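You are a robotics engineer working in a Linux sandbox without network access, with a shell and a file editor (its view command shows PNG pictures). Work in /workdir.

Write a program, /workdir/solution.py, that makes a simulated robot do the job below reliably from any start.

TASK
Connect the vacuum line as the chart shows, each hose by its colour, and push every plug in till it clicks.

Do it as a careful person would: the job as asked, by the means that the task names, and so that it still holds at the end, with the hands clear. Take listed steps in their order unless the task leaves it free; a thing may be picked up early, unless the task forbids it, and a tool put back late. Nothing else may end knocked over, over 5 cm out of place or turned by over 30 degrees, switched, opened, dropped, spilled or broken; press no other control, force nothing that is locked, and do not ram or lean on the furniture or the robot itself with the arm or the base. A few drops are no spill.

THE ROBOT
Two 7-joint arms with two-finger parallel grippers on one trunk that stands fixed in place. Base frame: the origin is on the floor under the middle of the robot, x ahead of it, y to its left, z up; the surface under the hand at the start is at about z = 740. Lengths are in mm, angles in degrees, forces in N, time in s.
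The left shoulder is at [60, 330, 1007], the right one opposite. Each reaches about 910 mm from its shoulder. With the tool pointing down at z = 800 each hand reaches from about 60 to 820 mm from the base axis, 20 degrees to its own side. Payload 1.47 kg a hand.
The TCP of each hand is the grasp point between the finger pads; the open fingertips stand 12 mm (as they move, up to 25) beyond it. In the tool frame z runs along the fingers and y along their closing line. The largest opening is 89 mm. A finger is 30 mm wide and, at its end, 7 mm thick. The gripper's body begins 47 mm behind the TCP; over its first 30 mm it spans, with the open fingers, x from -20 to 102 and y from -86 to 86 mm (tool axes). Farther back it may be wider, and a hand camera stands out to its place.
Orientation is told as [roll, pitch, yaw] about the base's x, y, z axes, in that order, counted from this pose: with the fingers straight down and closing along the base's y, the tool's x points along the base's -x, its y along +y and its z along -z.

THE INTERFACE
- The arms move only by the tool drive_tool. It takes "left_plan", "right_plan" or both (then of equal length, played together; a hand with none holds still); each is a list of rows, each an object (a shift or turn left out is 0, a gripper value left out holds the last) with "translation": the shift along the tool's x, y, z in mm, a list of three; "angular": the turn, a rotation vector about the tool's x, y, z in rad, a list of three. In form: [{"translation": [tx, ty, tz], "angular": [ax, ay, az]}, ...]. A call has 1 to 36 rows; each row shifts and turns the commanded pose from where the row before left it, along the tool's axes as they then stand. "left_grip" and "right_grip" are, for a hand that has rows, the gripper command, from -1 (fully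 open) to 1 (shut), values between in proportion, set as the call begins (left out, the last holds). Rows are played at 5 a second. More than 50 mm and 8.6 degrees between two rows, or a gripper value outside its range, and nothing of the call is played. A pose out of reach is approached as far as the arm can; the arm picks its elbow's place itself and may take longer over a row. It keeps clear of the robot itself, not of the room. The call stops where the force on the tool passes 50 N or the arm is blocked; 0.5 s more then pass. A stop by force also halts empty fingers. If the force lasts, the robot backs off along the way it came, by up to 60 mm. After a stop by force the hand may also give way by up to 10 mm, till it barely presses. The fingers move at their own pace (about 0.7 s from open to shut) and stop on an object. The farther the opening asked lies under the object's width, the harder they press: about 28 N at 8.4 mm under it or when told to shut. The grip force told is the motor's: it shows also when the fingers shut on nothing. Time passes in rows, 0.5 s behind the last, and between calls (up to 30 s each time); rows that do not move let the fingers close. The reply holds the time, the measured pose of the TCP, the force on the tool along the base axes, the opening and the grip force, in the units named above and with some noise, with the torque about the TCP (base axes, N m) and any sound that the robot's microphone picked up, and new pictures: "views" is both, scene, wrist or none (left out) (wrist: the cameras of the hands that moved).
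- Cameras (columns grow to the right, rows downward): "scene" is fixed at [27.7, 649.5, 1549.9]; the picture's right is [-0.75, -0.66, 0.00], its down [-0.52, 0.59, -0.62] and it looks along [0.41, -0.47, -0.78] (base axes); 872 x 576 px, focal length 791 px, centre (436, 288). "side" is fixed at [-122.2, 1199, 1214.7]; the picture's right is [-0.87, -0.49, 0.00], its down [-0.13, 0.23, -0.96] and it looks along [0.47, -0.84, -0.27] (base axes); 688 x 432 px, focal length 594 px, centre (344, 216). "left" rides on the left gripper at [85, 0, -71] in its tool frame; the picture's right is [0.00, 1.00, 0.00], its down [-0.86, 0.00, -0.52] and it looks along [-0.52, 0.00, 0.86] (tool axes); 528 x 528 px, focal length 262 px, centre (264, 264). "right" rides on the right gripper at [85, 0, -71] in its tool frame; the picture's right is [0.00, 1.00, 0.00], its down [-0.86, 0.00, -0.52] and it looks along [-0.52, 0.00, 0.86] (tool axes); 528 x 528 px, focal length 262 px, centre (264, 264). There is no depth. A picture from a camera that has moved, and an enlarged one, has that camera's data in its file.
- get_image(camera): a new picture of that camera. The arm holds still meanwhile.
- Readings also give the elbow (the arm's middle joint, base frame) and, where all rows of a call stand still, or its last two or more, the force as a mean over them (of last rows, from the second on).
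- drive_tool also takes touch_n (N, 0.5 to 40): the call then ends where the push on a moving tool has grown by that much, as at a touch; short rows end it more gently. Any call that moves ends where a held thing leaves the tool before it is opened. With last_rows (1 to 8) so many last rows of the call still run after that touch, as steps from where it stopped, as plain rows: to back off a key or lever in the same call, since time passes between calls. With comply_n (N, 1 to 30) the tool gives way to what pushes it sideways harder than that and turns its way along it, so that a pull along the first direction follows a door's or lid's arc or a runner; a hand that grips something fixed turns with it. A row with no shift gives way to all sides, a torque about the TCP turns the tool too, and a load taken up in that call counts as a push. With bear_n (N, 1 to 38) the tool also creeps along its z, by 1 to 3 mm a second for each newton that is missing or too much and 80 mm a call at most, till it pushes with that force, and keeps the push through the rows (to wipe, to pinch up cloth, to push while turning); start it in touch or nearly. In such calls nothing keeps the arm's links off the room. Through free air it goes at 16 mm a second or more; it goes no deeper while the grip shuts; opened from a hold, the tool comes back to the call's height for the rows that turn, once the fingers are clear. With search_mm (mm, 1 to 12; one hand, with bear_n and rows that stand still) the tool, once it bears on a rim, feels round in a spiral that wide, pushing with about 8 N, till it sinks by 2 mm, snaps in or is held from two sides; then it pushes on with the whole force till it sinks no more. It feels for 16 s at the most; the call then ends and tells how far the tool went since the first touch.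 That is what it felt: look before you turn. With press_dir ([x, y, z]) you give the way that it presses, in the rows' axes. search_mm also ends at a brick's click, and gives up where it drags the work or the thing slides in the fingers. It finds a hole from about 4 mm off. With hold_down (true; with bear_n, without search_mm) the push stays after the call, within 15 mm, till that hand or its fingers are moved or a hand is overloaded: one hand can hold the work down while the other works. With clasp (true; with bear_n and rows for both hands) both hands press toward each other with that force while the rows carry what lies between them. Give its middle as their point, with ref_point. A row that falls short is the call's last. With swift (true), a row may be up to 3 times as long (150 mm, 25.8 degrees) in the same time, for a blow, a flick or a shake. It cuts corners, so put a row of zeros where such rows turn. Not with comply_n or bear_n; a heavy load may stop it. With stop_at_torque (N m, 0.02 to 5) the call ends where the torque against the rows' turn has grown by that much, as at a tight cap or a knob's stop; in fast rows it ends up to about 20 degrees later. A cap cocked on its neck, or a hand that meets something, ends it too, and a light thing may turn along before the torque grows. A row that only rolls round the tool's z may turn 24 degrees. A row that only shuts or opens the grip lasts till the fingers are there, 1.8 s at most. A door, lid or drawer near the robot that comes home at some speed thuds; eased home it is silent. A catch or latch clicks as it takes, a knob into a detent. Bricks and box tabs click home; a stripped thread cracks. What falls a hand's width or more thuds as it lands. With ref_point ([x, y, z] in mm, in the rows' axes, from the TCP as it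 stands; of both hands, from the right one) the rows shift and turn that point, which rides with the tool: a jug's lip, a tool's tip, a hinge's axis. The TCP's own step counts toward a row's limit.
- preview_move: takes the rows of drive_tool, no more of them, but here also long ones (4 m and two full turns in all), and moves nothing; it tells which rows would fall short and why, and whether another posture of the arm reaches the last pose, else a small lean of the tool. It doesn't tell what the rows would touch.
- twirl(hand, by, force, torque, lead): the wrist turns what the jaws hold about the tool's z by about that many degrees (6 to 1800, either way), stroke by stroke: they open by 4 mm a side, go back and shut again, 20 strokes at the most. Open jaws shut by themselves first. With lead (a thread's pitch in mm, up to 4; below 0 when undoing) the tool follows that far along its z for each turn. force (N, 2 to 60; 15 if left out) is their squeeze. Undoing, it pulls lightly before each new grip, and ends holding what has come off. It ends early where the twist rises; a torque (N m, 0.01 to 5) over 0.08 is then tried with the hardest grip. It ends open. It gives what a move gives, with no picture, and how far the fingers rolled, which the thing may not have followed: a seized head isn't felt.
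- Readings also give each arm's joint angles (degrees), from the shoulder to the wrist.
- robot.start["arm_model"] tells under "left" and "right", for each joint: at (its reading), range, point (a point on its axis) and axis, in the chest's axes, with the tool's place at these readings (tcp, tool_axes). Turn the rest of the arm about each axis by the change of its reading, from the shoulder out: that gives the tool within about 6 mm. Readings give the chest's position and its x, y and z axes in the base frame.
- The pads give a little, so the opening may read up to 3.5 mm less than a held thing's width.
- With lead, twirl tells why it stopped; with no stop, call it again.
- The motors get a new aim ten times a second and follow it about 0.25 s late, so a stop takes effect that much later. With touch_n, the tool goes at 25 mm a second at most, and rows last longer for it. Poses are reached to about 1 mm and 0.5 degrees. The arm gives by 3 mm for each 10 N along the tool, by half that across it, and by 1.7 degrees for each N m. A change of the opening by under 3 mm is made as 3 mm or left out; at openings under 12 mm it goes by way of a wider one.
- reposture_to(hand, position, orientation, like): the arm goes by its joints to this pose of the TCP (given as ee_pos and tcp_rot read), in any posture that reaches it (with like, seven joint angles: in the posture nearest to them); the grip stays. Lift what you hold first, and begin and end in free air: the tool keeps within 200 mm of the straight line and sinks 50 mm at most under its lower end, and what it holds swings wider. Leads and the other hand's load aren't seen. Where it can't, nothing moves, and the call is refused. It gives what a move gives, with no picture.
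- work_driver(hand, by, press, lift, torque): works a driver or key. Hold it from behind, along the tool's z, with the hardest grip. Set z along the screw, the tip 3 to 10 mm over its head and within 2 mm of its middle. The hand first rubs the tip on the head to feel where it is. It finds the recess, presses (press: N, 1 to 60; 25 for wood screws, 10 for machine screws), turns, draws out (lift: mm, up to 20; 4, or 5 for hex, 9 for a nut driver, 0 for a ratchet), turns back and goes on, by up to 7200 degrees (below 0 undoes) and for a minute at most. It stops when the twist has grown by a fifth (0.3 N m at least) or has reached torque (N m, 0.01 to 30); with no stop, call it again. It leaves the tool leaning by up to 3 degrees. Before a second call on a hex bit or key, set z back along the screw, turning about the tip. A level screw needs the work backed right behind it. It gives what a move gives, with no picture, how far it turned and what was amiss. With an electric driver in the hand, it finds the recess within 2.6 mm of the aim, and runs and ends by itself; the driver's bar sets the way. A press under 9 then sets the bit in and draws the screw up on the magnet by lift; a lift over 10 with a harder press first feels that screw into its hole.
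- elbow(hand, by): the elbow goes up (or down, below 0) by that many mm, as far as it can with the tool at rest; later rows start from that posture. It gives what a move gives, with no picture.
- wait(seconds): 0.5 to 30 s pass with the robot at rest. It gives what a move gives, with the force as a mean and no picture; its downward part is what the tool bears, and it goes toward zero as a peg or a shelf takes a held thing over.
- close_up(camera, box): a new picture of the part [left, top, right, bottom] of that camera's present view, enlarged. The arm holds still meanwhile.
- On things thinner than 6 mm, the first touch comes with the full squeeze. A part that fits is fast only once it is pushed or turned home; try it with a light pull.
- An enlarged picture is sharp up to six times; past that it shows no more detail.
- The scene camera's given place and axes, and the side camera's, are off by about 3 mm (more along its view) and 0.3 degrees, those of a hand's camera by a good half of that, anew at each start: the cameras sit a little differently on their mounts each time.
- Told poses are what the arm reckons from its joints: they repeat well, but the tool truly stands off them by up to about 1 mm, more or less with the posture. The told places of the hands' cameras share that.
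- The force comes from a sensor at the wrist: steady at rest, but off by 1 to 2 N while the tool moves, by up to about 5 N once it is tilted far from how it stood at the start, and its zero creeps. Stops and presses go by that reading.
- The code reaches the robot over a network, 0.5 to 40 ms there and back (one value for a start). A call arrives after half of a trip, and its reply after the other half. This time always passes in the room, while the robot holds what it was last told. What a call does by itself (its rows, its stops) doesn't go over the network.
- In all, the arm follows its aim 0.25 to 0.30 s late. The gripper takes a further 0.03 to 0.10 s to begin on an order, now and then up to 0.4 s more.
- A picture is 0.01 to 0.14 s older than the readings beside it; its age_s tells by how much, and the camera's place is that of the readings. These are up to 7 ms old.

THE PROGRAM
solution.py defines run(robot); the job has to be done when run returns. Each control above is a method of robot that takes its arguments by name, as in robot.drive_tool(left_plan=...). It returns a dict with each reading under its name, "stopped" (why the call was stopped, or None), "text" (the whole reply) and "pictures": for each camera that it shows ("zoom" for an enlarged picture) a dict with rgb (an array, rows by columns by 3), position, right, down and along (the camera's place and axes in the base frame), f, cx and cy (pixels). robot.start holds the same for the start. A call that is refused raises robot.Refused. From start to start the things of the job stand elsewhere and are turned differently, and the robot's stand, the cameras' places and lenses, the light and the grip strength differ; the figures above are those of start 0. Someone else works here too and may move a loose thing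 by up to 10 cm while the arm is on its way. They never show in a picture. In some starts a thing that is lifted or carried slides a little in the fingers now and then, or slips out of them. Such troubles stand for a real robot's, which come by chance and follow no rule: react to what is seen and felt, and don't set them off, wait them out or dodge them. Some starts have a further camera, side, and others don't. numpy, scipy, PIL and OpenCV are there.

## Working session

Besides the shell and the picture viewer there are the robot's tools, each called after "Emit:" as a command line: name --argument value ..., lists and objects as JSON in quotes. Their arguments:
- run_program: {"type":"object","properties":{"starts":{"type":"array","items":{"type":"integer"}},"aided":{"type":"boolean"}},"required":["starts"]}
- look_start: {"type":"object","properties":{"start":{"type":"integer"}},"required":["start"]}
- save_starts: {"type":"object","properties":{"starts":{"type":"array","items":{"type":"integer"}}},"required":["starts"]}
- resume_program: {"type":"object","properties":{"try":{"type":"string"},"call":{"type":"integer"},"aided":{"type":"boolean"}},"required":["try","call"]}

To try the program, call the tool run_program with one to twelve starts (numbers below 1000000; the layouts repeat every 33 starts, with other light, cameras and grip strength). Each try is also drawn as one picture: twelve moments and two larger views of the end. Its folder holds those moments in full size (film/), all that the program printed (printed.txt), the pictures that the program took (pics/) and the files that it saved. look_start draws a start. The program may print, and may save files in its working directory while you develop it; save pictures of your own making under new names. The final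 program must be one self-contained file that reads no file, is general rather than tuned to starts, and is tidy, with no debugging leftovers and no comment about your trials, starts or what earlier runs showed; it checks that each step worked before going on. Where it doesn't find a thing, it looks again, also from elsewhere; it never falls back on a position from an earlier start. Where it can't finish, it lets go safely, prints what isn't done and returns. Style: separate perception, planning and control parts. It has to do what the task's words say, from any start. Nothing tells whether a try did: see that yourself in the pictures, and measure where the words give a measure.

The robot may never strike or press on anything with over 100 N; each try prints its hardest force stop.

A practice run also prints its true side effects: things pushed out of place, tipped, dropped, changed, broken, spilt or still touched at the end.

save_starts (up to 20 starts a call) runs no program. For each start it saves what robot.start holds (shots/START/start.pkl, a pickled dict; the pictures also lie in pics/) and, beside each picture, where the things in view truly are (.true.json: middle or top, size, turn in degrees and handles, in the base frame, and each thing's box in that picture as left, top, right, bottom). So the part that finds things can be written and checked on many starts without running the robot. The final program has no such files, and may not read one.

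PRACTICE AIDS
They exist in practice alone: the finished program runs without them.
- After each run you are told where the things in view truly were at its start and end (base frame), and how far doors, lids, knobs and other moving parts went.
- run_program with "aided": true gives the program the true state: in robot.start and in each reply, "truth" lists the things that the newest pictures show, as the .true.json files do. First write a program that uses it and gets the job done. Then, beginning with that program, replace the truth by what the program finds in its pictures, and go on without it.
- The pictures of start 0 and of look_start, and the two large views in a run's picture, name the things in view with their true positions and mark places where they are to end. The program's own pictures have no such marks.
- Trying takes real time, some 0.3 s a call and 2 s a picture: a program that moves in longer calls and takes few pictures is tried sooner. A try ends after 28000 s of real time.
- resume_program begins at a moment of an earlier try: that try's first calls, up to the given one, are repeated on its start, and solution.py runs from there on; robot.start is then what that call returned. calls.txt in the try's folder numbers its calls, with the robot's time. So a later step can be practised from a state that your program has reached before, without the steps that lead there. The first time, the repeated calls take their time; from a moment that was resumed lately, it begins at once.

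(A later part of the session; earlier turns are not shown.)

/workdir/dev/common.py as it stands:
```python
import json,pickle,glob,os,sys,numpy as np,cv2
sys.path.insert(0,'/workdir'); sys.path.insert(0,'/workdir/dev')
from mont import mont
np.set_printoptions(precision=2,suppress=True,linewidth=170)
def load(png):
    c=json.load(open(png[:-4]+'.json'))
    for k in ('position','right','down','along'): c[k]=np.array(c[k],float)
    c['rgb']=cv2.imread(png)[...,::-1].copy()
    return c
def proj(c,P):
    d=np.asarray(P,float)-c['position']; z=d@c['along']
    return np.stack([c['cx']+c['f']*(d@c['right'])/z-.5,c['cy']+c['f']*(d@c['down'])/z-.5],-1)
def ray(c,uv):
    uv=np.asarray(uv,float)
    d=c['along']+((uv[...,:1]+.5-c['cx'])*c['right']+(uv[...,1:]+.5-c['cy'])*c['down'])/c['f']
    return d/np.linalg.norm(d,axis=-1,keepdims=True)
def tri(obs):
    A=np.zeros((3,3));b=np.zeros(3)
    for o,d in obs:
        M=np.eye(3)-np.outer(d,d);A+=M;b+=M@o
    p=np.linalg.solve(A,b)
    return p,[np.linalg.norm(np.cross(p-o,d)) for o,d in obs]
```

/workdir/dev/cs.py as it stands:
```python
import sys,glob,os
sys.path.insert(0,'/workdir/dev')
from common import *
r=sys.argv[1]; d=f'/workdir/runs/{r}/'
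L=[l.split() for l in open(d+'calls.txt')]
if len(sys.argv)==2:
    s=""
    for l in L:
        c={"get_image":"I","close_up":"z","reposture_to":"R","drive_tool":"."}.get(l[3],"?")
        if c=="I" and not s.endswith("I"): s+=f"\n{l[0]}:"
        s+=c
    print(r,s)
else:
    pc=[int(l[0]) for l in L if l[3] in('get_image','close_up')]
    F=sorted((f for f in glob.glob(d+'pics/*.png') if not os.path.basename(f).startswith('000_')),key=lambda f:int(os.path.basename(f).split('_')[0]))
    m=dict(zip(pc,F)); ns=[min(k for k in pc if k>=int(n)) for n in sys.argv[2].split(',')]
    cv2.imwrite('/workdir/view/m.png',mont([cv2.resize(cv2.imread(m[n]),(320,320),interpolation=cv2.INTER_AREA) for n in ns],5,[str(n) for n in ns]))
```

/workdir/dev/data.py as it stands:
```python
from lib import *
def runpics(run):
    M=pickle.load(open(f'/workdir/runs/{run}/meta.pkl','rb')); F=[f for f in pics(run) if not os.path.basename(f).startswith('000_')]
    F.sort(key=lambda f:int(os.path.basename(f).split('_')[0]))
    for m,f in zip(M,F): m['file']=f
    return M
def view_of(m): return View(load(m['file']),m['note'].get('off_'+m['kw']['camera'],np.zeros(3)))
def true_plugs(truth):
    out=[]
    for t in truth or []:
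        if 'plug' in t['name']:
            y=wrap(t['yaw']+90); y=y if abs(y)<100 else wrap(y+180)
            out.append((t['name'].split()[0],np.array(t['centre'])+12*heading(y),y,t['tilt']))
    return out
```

Emit:
run_program --starts '[506372,538932,811905,588939,361002,234354,316293,88765,474109,463417,376120,716731]'

```text
start 506372: the program ran to its end; ended at 585 s after 354 calls; force stops 0; side effects: none; picture: runs/028_start506372/film.png
truly, at the start (base frame, mm): black hose middle [357.0, 323.0, 734.0]; black hose plug middle [478.0, 379.0, 739.0], turned -91.0 degrees; black hose plug middle [475.0, 263.0, 739.0], turned -91.0 degrees; white hose middle [377.0, 142.0, 734.0]; white hose plug middle [498.0, 197.0, 739.0], turned -91.0 degrees; white hose plug middle [495.0, 81.0, 739.0], turned -91.0 degrees; red hose middle [446.0, -80.0, 734.0]; red hose plug middle [578.0, -73.0, 739.0], turned -113.0 degrees; red hose plug middle [534.0, -180.0, 739.0], turned -113.0 degrees; green hose middle [398.0, -226.0, 735.0]; green hose plug middle [486.0, -129.0, 739.0], turned -68.0 degrees; green hose plug middle [531.0, -232.0, 739.0], turned -68.0 degrees; blue hose middle [357.0, -244.0, 737.0]; blue hose plug middle [479.0, -207.0, 739.0], turned -98.0 degrees; blue hose plug middle [472.0, -286.0, 739.0], turned -82.0 degrees
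truly, at the end (base frame, mm): black hose middle [494.0, 301.0, 751.0]; black hose plug middle [610.0, 360.0, 770.0], turned -89.0 degrees; black hose plug middle [613.0, 248.0, 770.0], turned -88.0 degrees; white hose middle [508.0, 93.0, 751.0]; white hose plug middle [614.0, 202.0, 770.0], turned -88.0 degrees; white hose plug middle [620.0, -11.0, 770.0], turned -89.0 degrees; red hose middle [509.0, -4.0, 752.0]; red hose plug middle [617.0, 100.0, 770.0], turned -88.0 degrees; red hose plug middle [622.0, -103.0, 770.0], turned -89.0 degrees; green hose middle [512.0, -161.0, 753.0]; green hose plug middle [621.0, -57.0, 770.0], turned -88.0 degrees; green hose plug middle [626.0, -260.0, 770.0], turned -89.0 degrees; blue hose middle [520.0, -272.0, 757.0]; blue hose plug middle [623.0, -149.0, 770.0], turned -88.0 degrees; blue hose plug middle [629.0, -390.0, 770.0], turned -89.0 degrees

start 538932: the program ran to its end; ended at 618 s after 373 calls; force stops 0; side effects: none; picture: runs/028_start538932/film.png
truly, at the start (base frame, mm): black hose middle [411.0, 134.0, 754.0]; black hose plug middle [504.0, 241.0, 756.0], turned -63.0 degrees; black hose plug middle [534.0, 125.0, 756.0], turned -65.0 degrees; white hose middle [401.0, 4.0, 752.0]; white hose plug middle [498.0, 91.0, 756.0], turned -80.0 degrees; white hose plug middle [538.0, -40.0, 756.0], turned -83.0 degrees; red hose middle [518.0, 6.0, 754.0]; red hose plug middle [646.0, 53.0, 756.0], turned -99.0 degrees; red hose plug middle [627.0, -61.0, 756.0], turned -99.0 degrees; green hose middle [545.0, -249.0, 753.0]; green hose plug middle [608.0, -132.0, 756.0], turned -54.0 degrees; green hose plug middle [676.0, -226.0, 756.0], turned -54.0 degrees;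 blue hose middle [486.0, -315.0, 751.0]; blue hose plug middle [571.0, -213.0, 756.0], turned -65.0 degrees; blue hose plug middle [618.0, -319.0, 756.0], turned -66.0 degrees
truly, at the end (base frame, mm): black hose middle [504.0, 248.0, 776.0]; black hose plug middle [585.0, 363.0, 787.0], turned -76.0 degrees; black hose plug middle [611.0, 254.0, 787.0], turned -76.0 degrees; white hose middle [539.0, 89.0, 768.0]; white hose plug middle [622.0, 209.0, 787.0], turned -76.0 degrees; white hose plug middle [671.0, 3.0, 787.0], turned -77.0 degrees; red hose middle [562.0, -20.0, 771.0]; red hose plug middle [645.0, 110.0, 787.0], turned -76.0 degrees; red hose plug middle [693.0, -87.0, 787.0], turned -77.0 degrees; green hose middle [596.0, -167.0, 775.0]; green hose plug middle [682.0, -42.0, 787.0], turned -76.0 degrees; green hose plug middle [729.0, -240.0, 787.0], turned -77.0 degrees; blue hose middle [629.0, -273.0, 770.0]; blue hose plug middle [703.0, -132.0, 787.0], turned -76.0 degrees; blue hose plug middle [759.0, -366.0, 787.0], turned -77.0 degrees

start 811905: the program ran to its end; ended at 610 s after 373 calls; force stops 0; side effects: none; picture: runs/028_start811905/film.png
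truly, at the start (base frame, mm): black hose middle [234.0, 206.0, 744.0]; black hose plug middle [348.0, 260.0, 746.0], turned -91.0 degrees; black hose plug middle [357.0, 163.0, 746.0], turned -84.0 degrees; white hose middle [304.0, 163.0, 742.0]; white hose plug middle [430.0, 206.0, 746.0], turned -97.0 degrees; white hose plug middle [414.0, 91.0, 746.0], turned -97.0 degrees; red hose middle [297.0, -103.0, 743.0]; red hose plug middle [427.0, -55.0, 746.0], turned -94.0 degrees; red hose plug middle [402.0, -179.0, 747.0], turned -98.0 degrees; green hose middle [381.0, -217.0, 742.0]; green hose plug middle [484.0, -139.0, 746.0], turned -81.0 degrees; green hose plug middle [513.0, -252.0, 746.0], turned -80.0 degrees; blue hose middle [387.0, -237.0, 750.0]; blue hose plug middle [516.0, -197.0, 748.0], turned -98.0 degrees; blue hose plug middle [493.0, -309.0, 747.0], turned -96.0 degrees
truly, at the end (base frame, mm): black hose middle [394.0, 299.0, 759.0]; black hose plug middle [509.0, 358.0, 778.0], turned -88.0 degrees; black hose plug middle [513.0, 246.0, 778.0], turned -88.0 degrees; white hose middle [409.0, 90.0, 759.0]; white hose plug middle [515.0, 200.0, 778.0], turned -88.0 degrees; white hose plug middle [522.0, -12.0, 778.0], turned -88.0 degrees; red hose middle [410.0, -7.0, 762.0]; red hose plug middle [518.0, 98.0, 778.0], turned -88.0 degrees; red hose plug middle [526.0, -104.0, 778.0], turned -88.0 degrees; green hose middle [417.0, -164.0, 758.0]; green hose plug middle [524.0, -59.0, 778.0], turned -88.0 degrees; green hose plug middle [531.0, -261.0, 778.0], turned -88.0 degrees; blue hose middle [426.0, -274.0, 763.0]; blue hose plug middle [527.0, -151.0, 778.0], turned -88.0 degrees; blue hose plug middle [536.0, -391.0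, 778.0], turned -88.0 degrees

start 588939: the program ran to its end; ended at 573 s after 358 calls; force stops 0; side effects: none; picture: runs/028_start588939/film.png
truly, at the start (base frame, mm): black hose middle [488.0, 374.0, 735.0]; black hose plug middle [597.0, 450.0, 740.0], turned -81.0 degrees; black hose plug middle [615.0, 335.0, 740.0], turned -81.0 degrees; white hose middle [418.0, 175.0, 737.0]; white hose plug middle [516.0, 260.0, 740.0], turned -74.0 degrees; white hose plug middle [548.0, 158.0, 740.0], turned -73.0 degrees; red hose middle [511.0, 81.0, 737.0]; red hose plug middle [642.0, 92.0, 740.0], turned -109.0 degrees; red hose plug middle [605.0, -7.0, 740.0], turned -107.0 degrees; green hose middle [474.0, 13.0, 735.0]; green hose plug middle [602.0, 48.0, 740.0], turned -102.0 degrees; green hose plug middle [581.0, -67.0, 740.0], turned -101.0 degrees; blue hose middle [406.0, -297.0, 735.0]; blue hose plug middle [525.0, -240.0, 740.0], turned -90.0 degrees; blue hose plug middle [525.0, -356.0, 740.0], turned -90.0 degrees
truly, at the end (base frame, mm): black hose middle [600.0, 375.0, 753.0]; black hose plug middle [723.0, 416.0, 771.0], turned -97.0 degrees; black hose plug middle [709.0, 305.0, 771.0], turned -97.0 degrees; white hose middle [581.0, 167.0, 756.0]; white hose plug middle [704.0, 259.0, 771.0], turned -97.0 degrees; white hose plug middle [678.0, 48.0, 771.0], turned -97.0 degrees; red hose middle [569.0, 71.0, 753.0]; red hose plug middle [691.0, 158.0, 771.0], turned -97.0 degrees; red hose plug middle [667.0, -43.0, 771.0], turned -97.0 degrees; green hose middle [550.0, -85.0, 751.0]; green hose plug middle [672.0, 2.0, 771.0], turned -97.0 degrees; green hose plug middle [647.0, -199.0, 771.0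], turned -97.0 degrees; blue hose middle [541.0, -196.0, 757.0]; blue hose plug middle [661.0, -89.0, 771.0], turned -97.0 degrees; blue hose plug middle [632.0, -328.0, 771.0], turned -97.0 degrees

start 361002: the program ran to its end; ended at 576 s after 350 calls; force stops 0; side effects: none; picture: runs/028_start361002/film.png
truly, at the start (base frame, mm): black hose middle [426.0, 201.0, 748.0]; black hose plug middle [491.0, 316.0, 752.0], turned -55.0 degrees; black hose plug middle [557.0, 221.0, 752.0], turned -55.0 degrees; white hose middle [480.0, 60.0, 750.0]; white hose plug middle [578.0, 147.0, 752.0], turned -74.0 degrees; white hose plug middle [612.0, 36.0, 752.0], turned -75.0 degrees; red hose middle [484.0, -6.0, 748.0]; red hose plug middle [569.0, 96.0, 752.0], turned -64.0 degrees; red hose plug middle [616.0, -11.0, 752.0], turned -66.0 degrees; green hose middle [523.0, -130.0, 748.0]; green hose plug middle [626.0, -53.0, 752.0], turned -79.0 degrees; green hose plug middle [650.0, -144.0, 752.0], turned -70.0 degrees; blue hose middle [558.0, -277.0, 748.0]; blue hose plug middle [666.0, -227.0, 752.0], turned -96.0 degrees; blue hose plug middle [688.0, -325.0, 752.0], turned -89.0 degrees
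truly, at the end (base frame, mm): black hose middle [481.0, 356.0, 765.0]; black hose plug middle [582.0, 437.0, 783.0], turned -76.0 degrees; black hose plug middle [608.0, 329.0, 784.0], turned -76.0 degrees; white hose middle [537.0, 154.0, 768.0]; white hose plug middle [619.0, 284.0, 784.0], turned -76.0 degrees; white hose plug middle [670.0, 77.0, 784.0], turned -76.0 degrees; red hose middle [560.0, 61.0, 764.0]; red hose plug middle [643.0, 185.0, 784.0], turned -76.0 degrees; red hose plug middle [692.0, -12.0, 784.0], turned -77.0 degrees; green hose middle [597.0, -93.0, 766.0]; green hose plug middle [681.0, 32.0, 784.0], turned -76.0 degrees; green hose plug middle [729.0, -165.0, 784.0], turned -76.0 degrees; blue hose middle [628.0, -199.0, 769.0]; blue hose plug middle [703.0, -57.0, 784.0], turned -76.0 degrees; blue hose plug middle [760.0, -291.0, 784.0], turned -77.0 degrees

start 234354: the program ran to its end; ended at 547 s after 361 calls; force stops 0; side effects: none; picture: runs/028_start234354/film.png
truly, at the start (base frame, mm): black hose middle [488.0, 374.0, 740.0]; black hose plug middle [597.0, 450.0, 745.0], turned -81.0 degrees; black hose plug middle [615.0, 335.0, 745.0], turned -81.0 degrees; white hose middle [418.0, 175.0, 742.0]; white hose plug middle [516.0, 260.0, 745.0], turned -74.0 degrees; white hose plug middle [548.0, 158.0, 745.0], turned -73.0 degrees; red hose middle [511.0, 81.0, 742.0]; red hose plug middle [642.0, 92.0, 745.0], turned -109.0 degrees; red hose plug middle [605.0, -7.0, 745.0], turned -107.0 degrees; green hose middle [474.0, 13.0, 740.0]; green hose plug middle [602.0, 48.0, 745.0], turned -102.0 degrees; green hose plug middle [581.0, -67.0, 745.0], turned -101.0 degrees; blue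 hose middle [406.0, -297.0, 740.0]; blue hose plug middle [525.0, -240.0, 745.0], turned -90.0 degrees; blue hose plug middle [525.0, -356.0, 745.0], turned -90.0 degrees
truly, at the end (base frame, mm): black hose middle [600.0, 376.0, 758.0]; black hose plug middle [723.0, 416.0, 776.0], turned -97.0 degrees; black hose plug middle [709.0, 305.0, 776.0], turned -97.0 degrees; white hose middle [582.0, 167.0, 757.0]; white hose plug middle [704.0, 259.0, 776.0], turned -97.0 degrees; white hose plug middle [678.0, 48.0, 776.0], turned -97.0 degrees; red hose middle [569.0, 71.0, 760.0]; red hose plug middle [691.0, 158.0, 776.0], turned -97.0 degrees; red hose plug middle [667.0, -43.0, 776.0], turned -97.0 degrees; green hose middle [550.0, -85.0, 756.0]; green hose plug middle [672.0, 2.0, 776.0], turned -97.0 degrees; green hose plug middle [647.0, -199.0, 776.0], turned -97.0 degrees; blue hose middle [541.0, -196.0, 762.0]; blue hose plug middle [661.0, -89.0, 776.0], turned -97.0 degrees; blue hose plug middle [632.0, -328.0, 776.0], turned -97.0 degrees

start 316293: the program ran to its end; ended at 588 s after 361 calls; force stops 0; side effects: none; picture: runs/028_start316293/film.png
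truly, at the start (base frame, mm): black hose middle [488.0, 374.0, 746.0]; black hose plug middle [597.0, 450.0, 750.0], turned -81.0 degrees; black hose plug middle [615.0, 335.0, 750.0], turned -81.0 degrees; white hose middle [418.0, 175.0, 747.0]; white hose plug middle [516.0, 260.0, 750.0], turned -74.0 degrees; white hose plug middle [548.0, 158.0, 751.0], turned -73.0 degrees; red hose middle [511.0, 81.0, 747.0]; red hose plug middle [642.0, 92.0, 750.0], turned -109.0 degrees; red hose plug middle [605.0, -7.0, 750.0], turned -107.0 degrees; green hose middle [474.0, 13.0, 746.0]; green hose plug middle [602.0, 48.0, 750.0], turned -102.0 degrees; green hose plug middle [581.0, -67.0, 750.0], turned -101.0 degrees; blue hose middle [406.0, -297.0, 746.0]; blue hose plug middle [525.0, -240.0, 750.0], turned -90.0 degrees; blue hose plug middle [525.0, -356.0, 750.0], turned -90.0 degrees
truly, at the end (base frame, mm): black hose middle [600.0, 375.0, 763.0]; black hose plug middle [723.0, 416.0, 782.0], turned -97.0 degrees; black hose plug middle [709.0, 305.0, 781.0], turned -97.0 degrees; white hose middle [581.0, 167.0, 766.0]; white hose plug middle [704.0, 259.0, 781.0], turned -97.0 degrees; white hose plug middle [678.0, 48.0, 781.0], turned -97.0 degrees; red hose middle [569.0, 70.0, 764.0]; red hose plug middle [691.0, 158.0, 781.0], turned -97.0 degrees; red hose plug middle [667.0, -43.0, 781.0], turned -97.0 degrees; green hose middle [550.0, -85.0, 762.0]; green hose plug middle [672.0, 2.0, 781.0], turned -97.0 degrees; green hose plug middle [648.0, -199.0, 781.0], turned -97.0 degrees; blue hose middle [541.0, -196.0, 767.0]; blue hose plug middle [661.0, -89.0, 781.0], turned -97.0 degrees; blue hose plug middle [632.0, -328.0, 781.0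], turned -97.0 degrees

start 88765: the program ran to its end; ended at 568 s after 352 calls; force stops 0; side effects: none; picture: runs/028_start88765/film.png
truly, at the start (base frame, mm): black hose middle [398.0, 123.0, 755.0]; black hose plug middle [479.0, 226.0, 752.0], turned -65.0 degrees; black hose plug middle [535.0, 115.0, 752.0], turned -70.0 degrees; white hose middle [330.0, 115.0, 747.0]; white hose plug middle [446.0, 181.0, 752.0], turned -86.0 degrees; white hose plug middle [452.0, 67.0, 752.0], turned -85.0 degrees; red hose middle [354.0, -33.0, 747.0]; red hose plug middle [474.0, 24.0, 752.0], turned -91.0 degrees; red hose plug middle [473.0, -92.0, 752.0], turned -91.0 degrees; green hose middle [340.0, -167.0, 750.0]; green hose plug middle [469.0, -122.0, 752.0], turned -94.0 degrees; green hose plug middle [449.0, -236.0, 752.0], turned -95.0 degrees; blue hose middle [390.0, -185.0, 747.0]; blue hose plug middle [521.0, -208.0, 752.0], turned -124.0 degrees; blue hose plug middle [453.0, -301.0, 752.0], turned -127.0 degrees
truly, at the end (base frame, mm): black hose middle [488.0, 280.0, 764.0]; black hose plug middle [608.0, 327.0, 783.0], turned -94.0 degrees; black hose plug middle [601.0, 216.0, 783.0], turned -94.0 degrees; white hose middle [481.0, 71.0, 767.0]; white hose plug middle [598.0, 170.0, 783.0], turned -93.0 degrees; white hose plug middle [584.0, -43.0, 783.0], turned -95.0 degrees; red hose middle [474.0, -25.0, 763.0]; red hose plug middle [591.0, 68.0, 783.0], turned -93.0 degrees; red hose plug middle [578.0, -134.0, 783.0], turned -94.0 degrees; green hose middle [463.0, -182.0, 768.0]; green hose plug middle [581.0, -89.0, 783.0], turned -94.0 degrees; green hose plug middle [567.0, -291.0, 783.0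], turned -94.0 degrees; blue hose middle [462.0, -294.0, 766.0]; blue hose plug middle [575.0, -181.0, 783.0], turned -94.0 degrees; blue hose plug middle [559.0, -421.0, 783.0], turned -94.0 degrees

start 474109: the program ran to its end; ended at 534 s after 345 calls; force stops 0; side effects: none; picture: runs/028_start474109/film.png
truly, at the start (base frame, mm): black hose middle [522.0, 258.0, 739.0]; black hose plug middle [596.0, 369.0, 743.0], turned -60.0 degrees; black hose plug middle [654.0, 269.0, 743.0], turned -60.0 degrees; white hose middle [394.0, 81.0, 738.0]; white hose plug middle [524.0, 105.0, 743.0], turned -105.0 degrees; white hose plug middle [493.0, -8.0, 743.0], turned -105.0 degrees; red hose middle [518.0, 24.0, 739.0]; red hose plug middle [631.0, 92.0, 743.0], turned -85.0 degrees; red hose plug middle [641.0, -23.0, 743.0], turned -85.0 degrees; green hose middle [476.0, -116.0, 739.0]; green hose plug middle [608.0, -127.0, 743.0], turned -120.0 degrees; green hose plug middle [549.0, -227.0, 743.0], turned -120.0 degrees; blue hose middle [539.0, -362.0, 739.0]; blue hose plug middle [666.0, -325.0, 743.0], turned -100.0 degrees; blue hose plug middle [646.0, -440.0, 743.0], turned -100.0 degrees
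truly, at the end (base frame, mm): black hose middle [559.0, 308.0, 756.0]; black hose plug middle [673.0, 369.0, 774.0], turned -88.0 degrees; black hose plug middle [678.0, 257.0, 774.0], turned -88.0 degrees; white hose middle [574.0, 100.0, 758.0]; white hose plug middle [680.0, 211.0, 774.0], turned -87.0 degrees; white hose plug middle [689.0, -2.0, 774.0], turned -88.0 degrees; red hose middle [577.0, 3.0, 756.0]; red hose plug middle [684.0, 109.0, 774.0], turned -87.0 degrees; red hose plug middle [692.0, -94.0, 774.0], turned -88.0 degrees; green hose middle [584.0, -154.0, 754.0]; green hose plug middle [691.0, -48.0, 774.0], turned -87.0 degrees; green hose plug middle [699.0, -251.0, 774.0], turned -88.0 degrees; blue hose middle [593.0, -264.0, 760.0]; blue hose plug middle [694.0, -140.0, 774.0], turned -87.0 degrees; blue hose plug middle [704.0, -380.0, 774.0], turned -88.0 degrees

start 463417: the program ran to its end; ended at 550 s after 350 calls; force stops 0; side effects: none; picture: runs/028_start463417/film.png
truly, at the start (base frame, mm): black hose middle [422.0, 254.0, 750.0]; black hose plug middle [496.0, 365.0, 754.0], turned -60.0 degrees; black hose plug middle [555.0, 264.0, 754.0], turned -60.0 degrees; white hose middle [294.0, 76.0, 749.0]; white hose plug middle [424.0, 101.0, 754.0], turned -105.0 degrees; white hose plug middle [393.0, -12.0, 754.0], turned -105.0 degrees; red hose middle [418.0, 20.0, 750.0]; red hose plug middle [531.0, 88.0, 754.0], turned -85.0 degrees; red hose plug middle [542.0, -28.0, 754.0], turned -85.0 degrees; green hose middle [376.0, -121.0, 750.0]; green hose plug middle [508.0, -131.0, 754.0], turned -121.0 degrees; green hose plug middle [449.0, -231.0, 754.0], turned -120.0 degrees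; blue hose middle [439.0, -366.0, 750.0]; blue hose plug middle [566.0, -330.0, 754.0], turned -100.0 degrees; blue hose plug middle [546.0, -444.0, 754.0], turned -100.0 degrees
truly, at the end (base frame, mm): black hose middle [459.0, 304.0, 767.0]; black hose plug middle [574.0, 364.0, 786.0], turned -88.0 degrees; black hose plug middle [578.0, 253.0, 786.0], turned -88.0 degrees; white hose middle [474.0, 96.0, 769.0]; white hose plug middle [580.0, 206.0, 785.0], turned -87.0 degrees; white hose plug middle [589.0, -6.0, 786.0], turned -88.0 degrees; red hose middle [477.0, -1.0, 767.0]; red hose plug middle [584.0, 104.0, 786.0], turned -87.0 degrees; red hose plug middle [593.0, -98.0, 785.0], turned -88.0 degrees; green hose middle [484.0, -159.0, 765.0]; green hose plug middle [591.0, -52.0, 786.0], turned -87.0 degrees; green hose plug middle [599.0, -255.0, 785.0], turned -88.0 degrees; blue hose middle [493.0, -268.0, 771.0]; blue hose plug middle [594.0, -144.0, 786.0], turned -87.0 degrees; blue hose plug middle [604.0, -385.0, 786.0], turned -88.0 degrees

start 376120: the program ran to its end; ended at 545 s after 331 calls; force stops 0; side effects: none; picture: runs/028_start376120/film.png
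truly, at the start (base frame, mm): black hose middle [456.0, 269.0, 739.0]; black hose plug middle [536.0, 375.0, 744.0], turned -63.0 degrees; black hose plug middle [589.0, 272.0, 744.0], turned -63.0 degrees; white hose middle [528.0, 28.0, 739.0]; white hose plug middle [638.0, 97.0, 744.0], turned -81.0 degrees; white hose plug middle [655.0, -18.0, 744.0], turned -81.0 degrees; red hose middle [594.0, -178.0, 739.0]; red hose plug middle [675.0, -72.0, 744.0], turned -64.0 degrees; red hose plug middle [726.0, -176.0, 744.0], turned -63.0 degrees; green hose middle [489.0, -128.0, 741.0]; green hose plug middle [580.0, -37.0, 744.0], turned -75.0 degrees; green hose plug middle [629.0, -161.0, 744.0], turned -82.0 degrees; blue hose middle [587.0, -349.0, 739.0]; blue hose plug middle [716.0, -321.0, 744.0], turned -104.0 degrees; blue hose plug middle [689.0, -434.0, 744.0], turned -104.0 degrees
truly, at the end (base frame, mm): black hose middle [578.0, 296.0, 756.0]; black hose plug middle [688.0, 364.0, 775.0], turned -83.0 degrees; black hose plug middle [701.0, 253.0, 775.0], turned -83.0 degrees; white hose middle [610.0, 93.0, 757.0]; white hose plug middle [706.0, 207.0, 775.0], turned -83.0 degrees; white hose plug middle [732.0, -4.0, 775.0], turned -83.0 degrees; red hose middle [618.0, -8.0, 768.0]; red hose plug middle [718.0, 106.0, 775.0], turned -83.0 degrees; red hose plug middle [743.0, -95.0, 775.0], turned -84.0 degrees; green hose middle [536.0, -74.0, 740.0]; green hose plug middle [737.0, -50.0, 775.0], turned -83.0 degrees; green hose plug middle [466.0, -121.0, 611.0], turned -157.0 degrees; blue hose middle [658.0, -273.0, 758.0]; blue hose plug middle [748.0, -141.0, 775.0], turned -83.0 degrees; blue hose plug middle [777.0, -380.0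, 775.0], turned -83.0 degrees
Not done: a plug was not found. Sockets, counted from the left, with no plug home: 9.

start 716731: the program ran to its end; ended at 557 s after 364 calls; force stops 0; side effects: none; picture: runs/028_start716731/film.png
truly, at the start (base frame, mm): black hose middle [257.0, 321.0, 744.0]; black hose plug middle [304.0, 445.0, 748.0], turned -47.0 degrees; black hose plug middle [384.0, 361.0, 748.0], turned -47.0 degrees; white hose middle [329.0, 215.0, 744.0]; white hose plug middle [433.0, 295.0, 748.0], turned -78.0 degrees; white hose plug middle [458.0, 182.0, 748.0], turned -80.0 degrees; red hose middle [317.0, 83.0, 744.0]; red hose plug middle [441.0, 134.0, 748.0], turned -92.0 degrees; red hose plug middle [431.0, 18.0, 748.0], turned -95.0 degrees; green hose middle [322.0, -84.0, 746.0]; green hose plug middle [450.0, -50.0, 748.0], turned -102.0 degrees; green hose plug middle [427.0, -171.0, 749.0], turned -105.0 degrees; blue hose middle [391.0, -192.0, 744.0]; blue hose plug middle [507.0, -131.0, 748.0], turned -90.0 degrees; blue hose plug middle [512.0, -247.0, 748.0], turned -88.0 degrees
truly, at the end (base frame, mm): black hose middle [372.0, 383.0, 761.0]; black hose plug middle [485.0, 447.0, 780.0], turned -86.0 degrees; black hose plug middle [494.0, 335.0, 780.0], turned -85.0 degrees; white hose middle [395.0, 174.0, 764.0]; white hose plug middle [497.0, 289.0, 780.0], turned -85.0 degrees; white hose plug middle [514.0, 77.0, 780.0], turned -86.0 degrees; red hose middle [403.0, 78.0, 760.0]; red hose plug middle [505.0, 187.0, 780.0], turned -85.0 degrees; red hose plug middle [521.0, -15.0, 780.0], turned -86.0 degrees; green hose middle [414.0, -79.0, 764.0]; green hose plug middle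 [517.0, 31.0, 780.0], turned -85.0 degrees; green hose plug middle [533.0, -171.0, 780.0], turned -86.0 degrees; blue hose middle [429.0, -189.0, 762.0]; blue hose plug middle [524.0, -61.0, 780.0], turned -86.0 degrees; blue hose plug middle [543.0, -301.0, 780.0], turned -86.0 degrees
```

```bash
cd /workdir && cp solution.py dev/solution_v2.py; python3 dev/cs.py 028_start376120
```

```text
028_start376120 
1:IIRR
5:Izz
8:IzzRR
13:IzzRR
18:IIR......RR
29:IIRz....z....z.............R
57:IIRRz....z....z...............RR
89:IIRz....z....z...........R
115:IIRz....z....z..............R
144:IIRz....z....z.............R
172:IIRRz....z....z...........RR
200:IIRRz....z....z..............RR
231:IIRz....z....z............R
258:IIRRz....z....z..........z...z........RR
298:IIRRzRzRR.........RR
318:IIRRzzzzRRzzzz
```

View /workdir/runs/028_start376120/film.png

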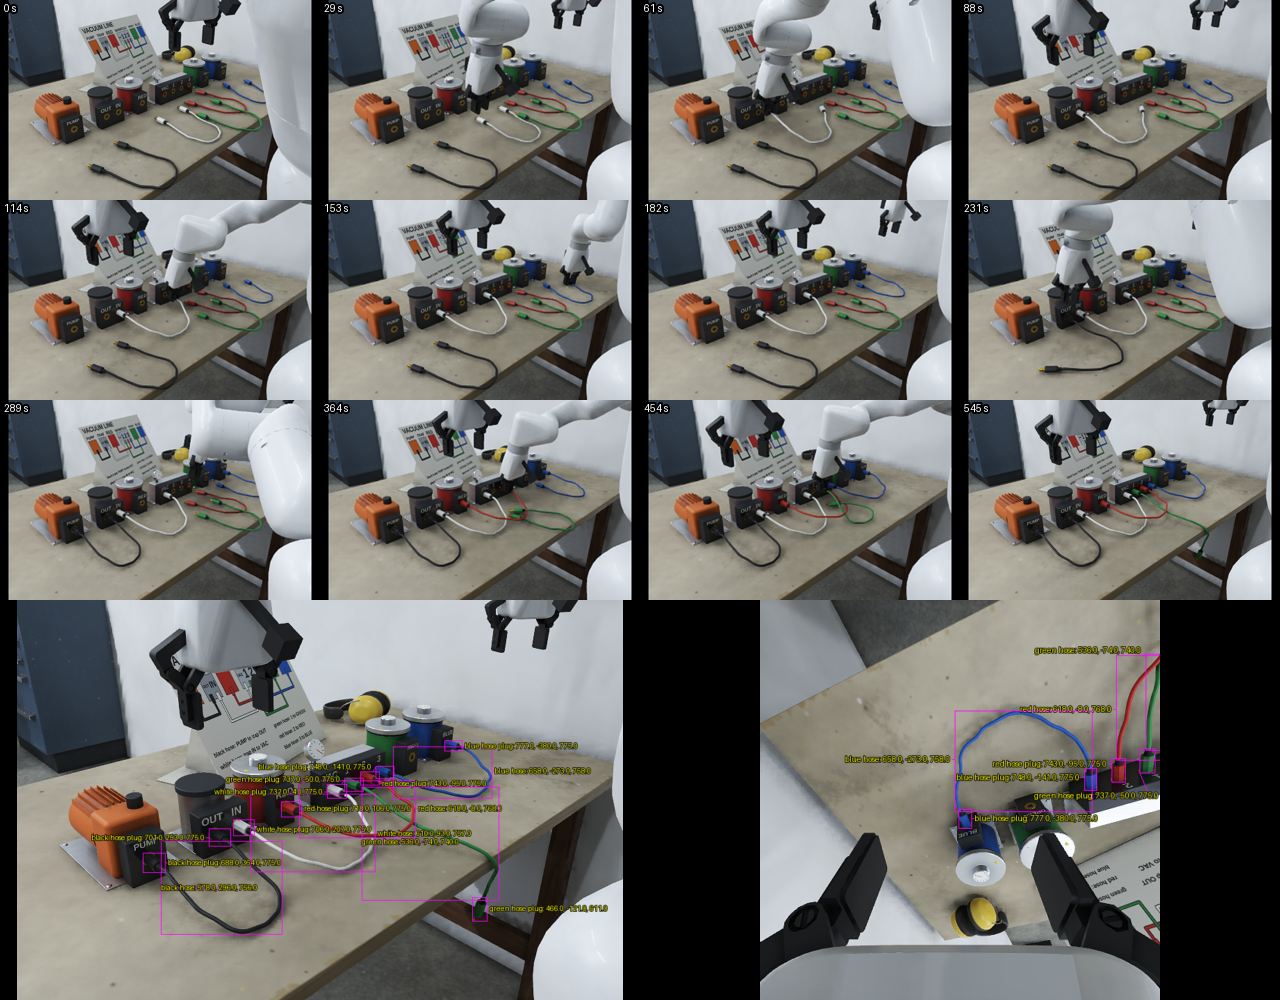

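```bash
cd /workdir && sed -i 's/(320,320)/(int(sys.argv[3]),)*2 if len(sys.argv)>3 else (320,320)/; s/for n in ns\],5,/for n in ns],int(sys.argv[4]) if len(sys.argv)>4 else 5,/' dev/cs.py && python3 dev/cs.py 028_start376120 259,298,299,302,304,318,319,329 420 4; sed -n 296,320p runs/028_start376120/calls.txt; cat dev/mkres.py; cat dev/resume.py
```

```text
296 486.7 s reposture_to
297 487.7 s reposture_to
298 487.7 s get_image
299 487.9 s get_image
300 489.7 s reposture_to
301 496.4 s reposture_to
302 496.4 s close_up
303 499.8 s reposture_to
304 499.8 s close_up
305 507.9 s reposture_to
306 510.4 s reposture_to
307 511.8 s drive_tool
308 516.6 s drive_tool
309 518.6 s drive_tool
310 519.6 s drive_tool
311 524.2 s drive_tool
312 525.4 s drive_tool
313 530.0 s drive_tool
314 531.2 s drive_tool
315 533.4 s drive_tool
316 536.0 s reposture_to
317 537.4 s reposture_to
318 537.5 s get_image
319 537.6 s get_image
320 539.8 s reposture_to
from data import *
# mkres.py run:call ... -> dev/resume.py (state for resume_program, keyed by robot time)
import re
S={}
for a in sys.argv[1:]:
    run,n=a.split(':'); n=int(n); M=pickle.load(open(f'/workdir/runs/{run}/meta.pkl','rb'))
    m=[m for m in M if m['n']<=n][-1]; nx=next(x for x in M if x['n']>n); N=m['note']; b=N['bench']
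    S[m['time']]=(b[0].tolist(),float(b[1]),float(b[2]),float(b[3]),sorted(N['seated']),N['off_left'].tolist(),N['off_right'].tolist(),nx['note']['socket'])
st=pickle.load(open('/workdir/shots/0/start.pkl','rb'))
K={k:np.array(st[k]).tolist() if k!='arm_model' else {h:{a:np.array(b).tolist() for a,b in v.items()} for h,v in st[k].items()} for k in('arm_model','chest position','chest axes')}
open('resume.py','w').write(f'''
_S={S!r}
_K={K!r}
_ji=Job.__init__
def _init(j,robot):
    for k,v in _K.items(): robot.start.setdefault(k,v)
    _ji(j,robot)
    s=_S[min(_S,key=lambda t:abs(t-robot.start['time']))]
    j.bench=Bench(np.array(s[0]),s[1],s[2]); j.bench.depth=s[3]; j.seated=set(s[4]); j.wiring=(0,0,1,3,1,2,3,4,2,4)
    j.arms['left'].camera_offset=np.array(s[5]); j.arms['right'].camera_offset=np.array(s[6]); _bench(None,j)
Job.__init__=_init
Job.survey=Job.read_wiring=Job.touch_bench=lambda *a:None
''')

_S={467.0: ([[495.4068452512456, 447.80338689041, 772.153755380808], [499.48123526622453, 336.4699694115161, 772.153755380808], [501.2006837549749, 290.7192553231204, 772.153755380808], [504.8875638274674, 189.08133335770447, 772.153755380808], [508.66843510934393, 78.9844278449848, 772.153755380808], [510.30753748159003, 32.9048030275065, 772.153755380808], [511.9079248454589, -13.147401710288662, 772.153755380808], [513.526165807603, -59.200158147124085, 772.153755380808], [516.6595405561364, -169.49148072356235, 772.153755380808], [521.0217744078898, -299.26343373933514, 772.153755380808]], 1.9657541601649702, 732.653755380808, 306.0, [0, 1, 2, 3, 4, 5, 6, 9], [0.5137714947808856, 1.0526620542189156, 2.663386416196639], [0.47043030459192947, 2.2684750467043013, -3.273636370353863], 7), 344.2: ([[514.2462886382717, 366.0775537611005, 781.0537553808081], [528.5560001466879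, 255.146764562063, 781.0537553808081], [534.4054257508578, 209.59794514524913, 781.0537553808081], [549.5626687263516, 110.07622383059206, 781.0537553808081], [563.6134746417044, -0.5020193263102044, 781.0537553808081], [569.4837206209659, -46.309815469786045, 781.0537553808081], [575.2848272959791, -92.10633577748487, 781.0537553808081], [582.811821704036, -137.33100305546384, 781.0537553808081], [596.6908897452438, -248.05758781621137, 781.0537553808081], [612.9123352944239, -377.5213331596159, 781.0537553808081]], 7.630574264501911, 741.5537553808081, 303.0, [0, 1, 2, 3, 4, 9], [1.9861212608906098, 3.0534472034284748, 0.052962611075014696], [-1.5153992720118912, 1.5967280689085661, -0.05776465582650722], 8), 464.2: ([[523.0962536659919, 377.7526243658632, 771.353755380808], [541.6581323889064, 267.6505898986155, 771.353755380808], [549.2462388089542, 222.36762272294564, 771.353755380808], [566.4976776540976, 122.12203715685884, 771.353755380808], [584.4391863420344, 12.622120061526559, 771.353755380808], [592.003686426994, -32.751545892814434, 771.353755380808], [599.3918752618629, -78.09738928298145, 771.353755380808], [606.8774642571161, -123.45081981445438, 771.353755380808], [624.8445558220772, -232.9168546218826, 771.353755380808], [644.4687317430783, -360.8497740805152, 771.353755380808]], 9.374899321048023, 731.853755380808, 299.0, [0, 1, 2, 3, 4, 5, 6, 8, 9], [-3.01631401807673, 0.9609157788917233, 1.3871796225033808], [0.4747142996835233, 0.7120546905542261, -0.13607689489945907], 7), 434.8: ([[687.1373635624368, 328.5710939465471, 788.453755380808], [677.0200376533681, 216.4527703886376, 788.4537553808079], [672.6690990344769, 170.58959104782207, 788.453755380808], [662.9876374249376, 69.05012506261454, 788.4537553808079], [652.5425764048057, -41.342327778467464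, 788.453755380808], [648.1269596557767, -87.03961872046742, 788.453755380808], [643.8196400764444, -132.74651507546224, 788.453755380808], [639.5078211775751, -178.44938268125696, 788.453755380808], [630.0602868951364, -290.971817023305, 788.453755380808], [617.9337761140912, -420.7524111963296, 788.453755380808]], -5.304813665099767, 748.953755380808, 303.0, [0, 1, 2, 3, 5, 6, 7, 8, 9], [-2.1091984155183368, 3.4102940370393324, 2.0229941699495173], [-0.9888280569009522, 1.034186425109068, -2.705958404732316], 4), 449.9: ([[736.2198739823812, 413.98424265723185, 784.453755380808], [720.3468609160448, 300.7386997093097, 784.453755380808], [714.9121942780376, 255.37653443311734, 784.453755380808], [702.5196266387893, 154.6442923190827, 784.4537553808082], [689.2105036839378, 44.932986691497774, 784.4537553808079], [683.684607062683, -0.6370689725791863, 784.453755380808], [678.1785460311717, -46.1675933973178, 784.4537553808079], [672.5698660035764, -91.71848086047964, 784.4537553808079], [658.8933754922615, -201.56944784654434, 784.453755380808], [642.8312268069006, -330.1301713849521, 784.453755380808]], -7.069700747852629, 744.953755380808, 297.0, [0, 1, 2, 3, 5, 6, 7, 8, 9], [1.3840077687058416, 0.9088084230410199, 1.750133415134722], [1.095795462095198, 2.6387719459067505, -0.636249605076631], 4), 469.9: ([[635.9401571466526, 384.2249872257492, 773.653755380808], [625.5377894901901, 273.6377819807258, 773.653755380808], [622.0291908039663, 226.95088239205973, 773.653755380808], [612.3435252527752, 126.0170224872981, 773.653755380808], [601.7709932303908, 16.005955037566693, 773.653755380808], [597.4077266409624, -29.62641231853256, 773.653755380808], [592.9720651308894, -75.3128452092265, 773.653755380808], [588.539885282687, -121.06490513552905, 773.653755380808], [577.8995643541181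, -231.3559809156802, 773.653755380808], [565.2604873689384, -360.52383087963284, 773.653755380808]], -5.427170704314446, 734.153755380808, 300.0, [0, 1, 2, 3, 4, 5, 6, 7, 8], [0.8149640766180122, 0.8298990779892488, -0.4010301210326554], [1.2960022083183917, 2.7875793155209783, -2.5080325836293227], 9), 387.8: ([[623.7365774147174, 359.6451145700909, 784.653755380808], [625.8679660086372, 247.54086604354805, 784.653755380808], [626.3756552978517, 201.5308964563745, 784.653755380808], [628.6787301882651, 99.83186719399112, 784.653755380808], [631.3688342407693, -10.827909122827506, 784.653755380808], [632.4626305184283, -56.7297244165033, 784.653755380808], [633.6255888524703, -102.65599451740638, 784.653755380808], [634.8069451945455, -148.45708795307706, 784.653755380808], [639.5339902790595, -259.71918122804976, 784.653755380808], [643.4290587129818, -390.06461939787107, 784.653755380808]], 1.4971945316250599, 745.153755380808, 303.0, [0, 1, 2, 3, 4, 6, 9], [-1.4704941361876738, 0.8596785338953805, -1.9209118407550123], [-1.8733020839394006, 1.364069658056649, -3.1636969570755116], 7), 377.9: ([[495.4068452512456, 447.80338689041, 772.153755380808], [499.48123526622453, 336.4699694115161, 772.153755380808], [501.2006837549749, 290.7192553231204, 772.153755380808], [504.8875638274674, 189.08133335770447, 772.153755380808], [508.66843510934393, 78.9844278449848, 772.153755380808], [510.30753748159003, 32.9048030275065, 772.153755380808], [511.9079248454589, -13.147401710288662, 772.153755380808], [513.526165807603, -59.200158147124085, 772.153755380808], [516.6595405561364, -169.49148072356235, 772.153755380808], [521.0217744078898, -299.26343373933514, 772.153755380808]], 1.9657541601649702, 732.653755380808, 306.0, [0, 1, 2, 3, 5, 6, 9], [0.5137714947808856, 1.0526620542189156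, 2.663386416196639], [0.47043030459192947, 2.2684750467043013, -3.273636370353863], 4)}
_K={'arm_model': {'left': {'at': [-44.36, -18.0, 30.89, 115.76, 9.23, 79.96, 163.77], 'range': [[-175.0, 175.0], [-116.0, 118.0], [-175.0, 175.0], [-3.0, 181.0], [-175.0, 175.0], [-95.0, 178.0], [-175.0, 175.0]], 'point': [[60.0, 330.0, 0.0], [60.0, 330.0, 0.0], [-4.7, 266.7, 278.7], [44.7, 277.4, 292.6], [384.7, 364.1, 308.1], [384.7, 364.1, 308.1], [457.6, 385.6, 211.1]], 'axis': [[0.0, 0.0, -1.0], [-0.6992, 0.715, 0.0], [0.2209, 0.2161, -0.9511], [-0.2509, 0.9549, 0.1586], [-0.9448, -0.2773, 0.1745], [-0.2815, 0.9596, 0.0007], [0.0004, -0.0006, 1.0]], 'slides': [False, False, False, False, False, False, False], 'tcp': [457.5, 385.7, 61.3], 'tool_axes': [[-1.0, -0.002, 0.0004], [-0.002, 1.0, 0.0006], [-0.0004, 0.0006, -1.0]]}, 'right': {'at': [36.64, -9.15, 3.45, 107.77, 0.56, 81.35, -140.02], 'range': [[-175.0, 175.0], [-116.0, 118.0], [-175.0, 175.0], [-3.0, 181.0], [-175.0, 175.0], [-95.0, 178.0], [-175.0, 175.0]], 'point': [[60.0, -330.0, 0.0], [60.0, -330.0, 0.0], [22.6, -357.8, 289.3], [62.3, -324.4, 297.6], [330.3, -98.9, 322.8], [330.3, -98.9, 322.8], [388.5, -50.0, 225.8]], 'axis': [[0.0, 0.0, 1.0], [-0.5967, 0.8024, 0.0], [-0.1275, -0.0949, 0.9873], [-0.6433, 0.7656, -0.0096], [0.7578, 0.6349, -0.1503], [-0.6422, 0.7665, 0.0001], [0.0001, 0.0001, -1.0]], 'slides': [False, False, False, False, False, False, False], 'tcp': [388.5, -50.0, 76.0], 'tool_axes': [[-1.0, 0.0003, -0.0001], [0.0003, 1.0, 0.0001], [0.0001, 0.0001, -1.0]]}}, 'chest position': [0.1, -0.1, 1007.1], 'chest axes': [[1.0, 0.0, 0.0], [0.0, 1.0, 0.0], [0.0, 0.0, 1.0]]}
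_ji=Job.__init__
def _init(j,robot):
    for k,v in _K.items(): robot.start.setdefault(k,v)
    _ji(j,robot)
    s=_S[min(_S,key=lambda t:abs(t-robot.start['time']))]
    j.bench=Bench(np.array(s[0]),s[1],s[2]); j.bench.depth=s[3]; j.seated=set(s[4]); j.wiring=(0,0,1,3,1,2,3,4,2,4)
    j.arms['left'].camera_offset=np.array(s[5]); j.arms['right'].camera_offset=np.array(s[6]); _bench(None,j)
Job.__init__=_init
Job.survey=Job.read_wiring=Job.touch_bench=lambda *a:None
```

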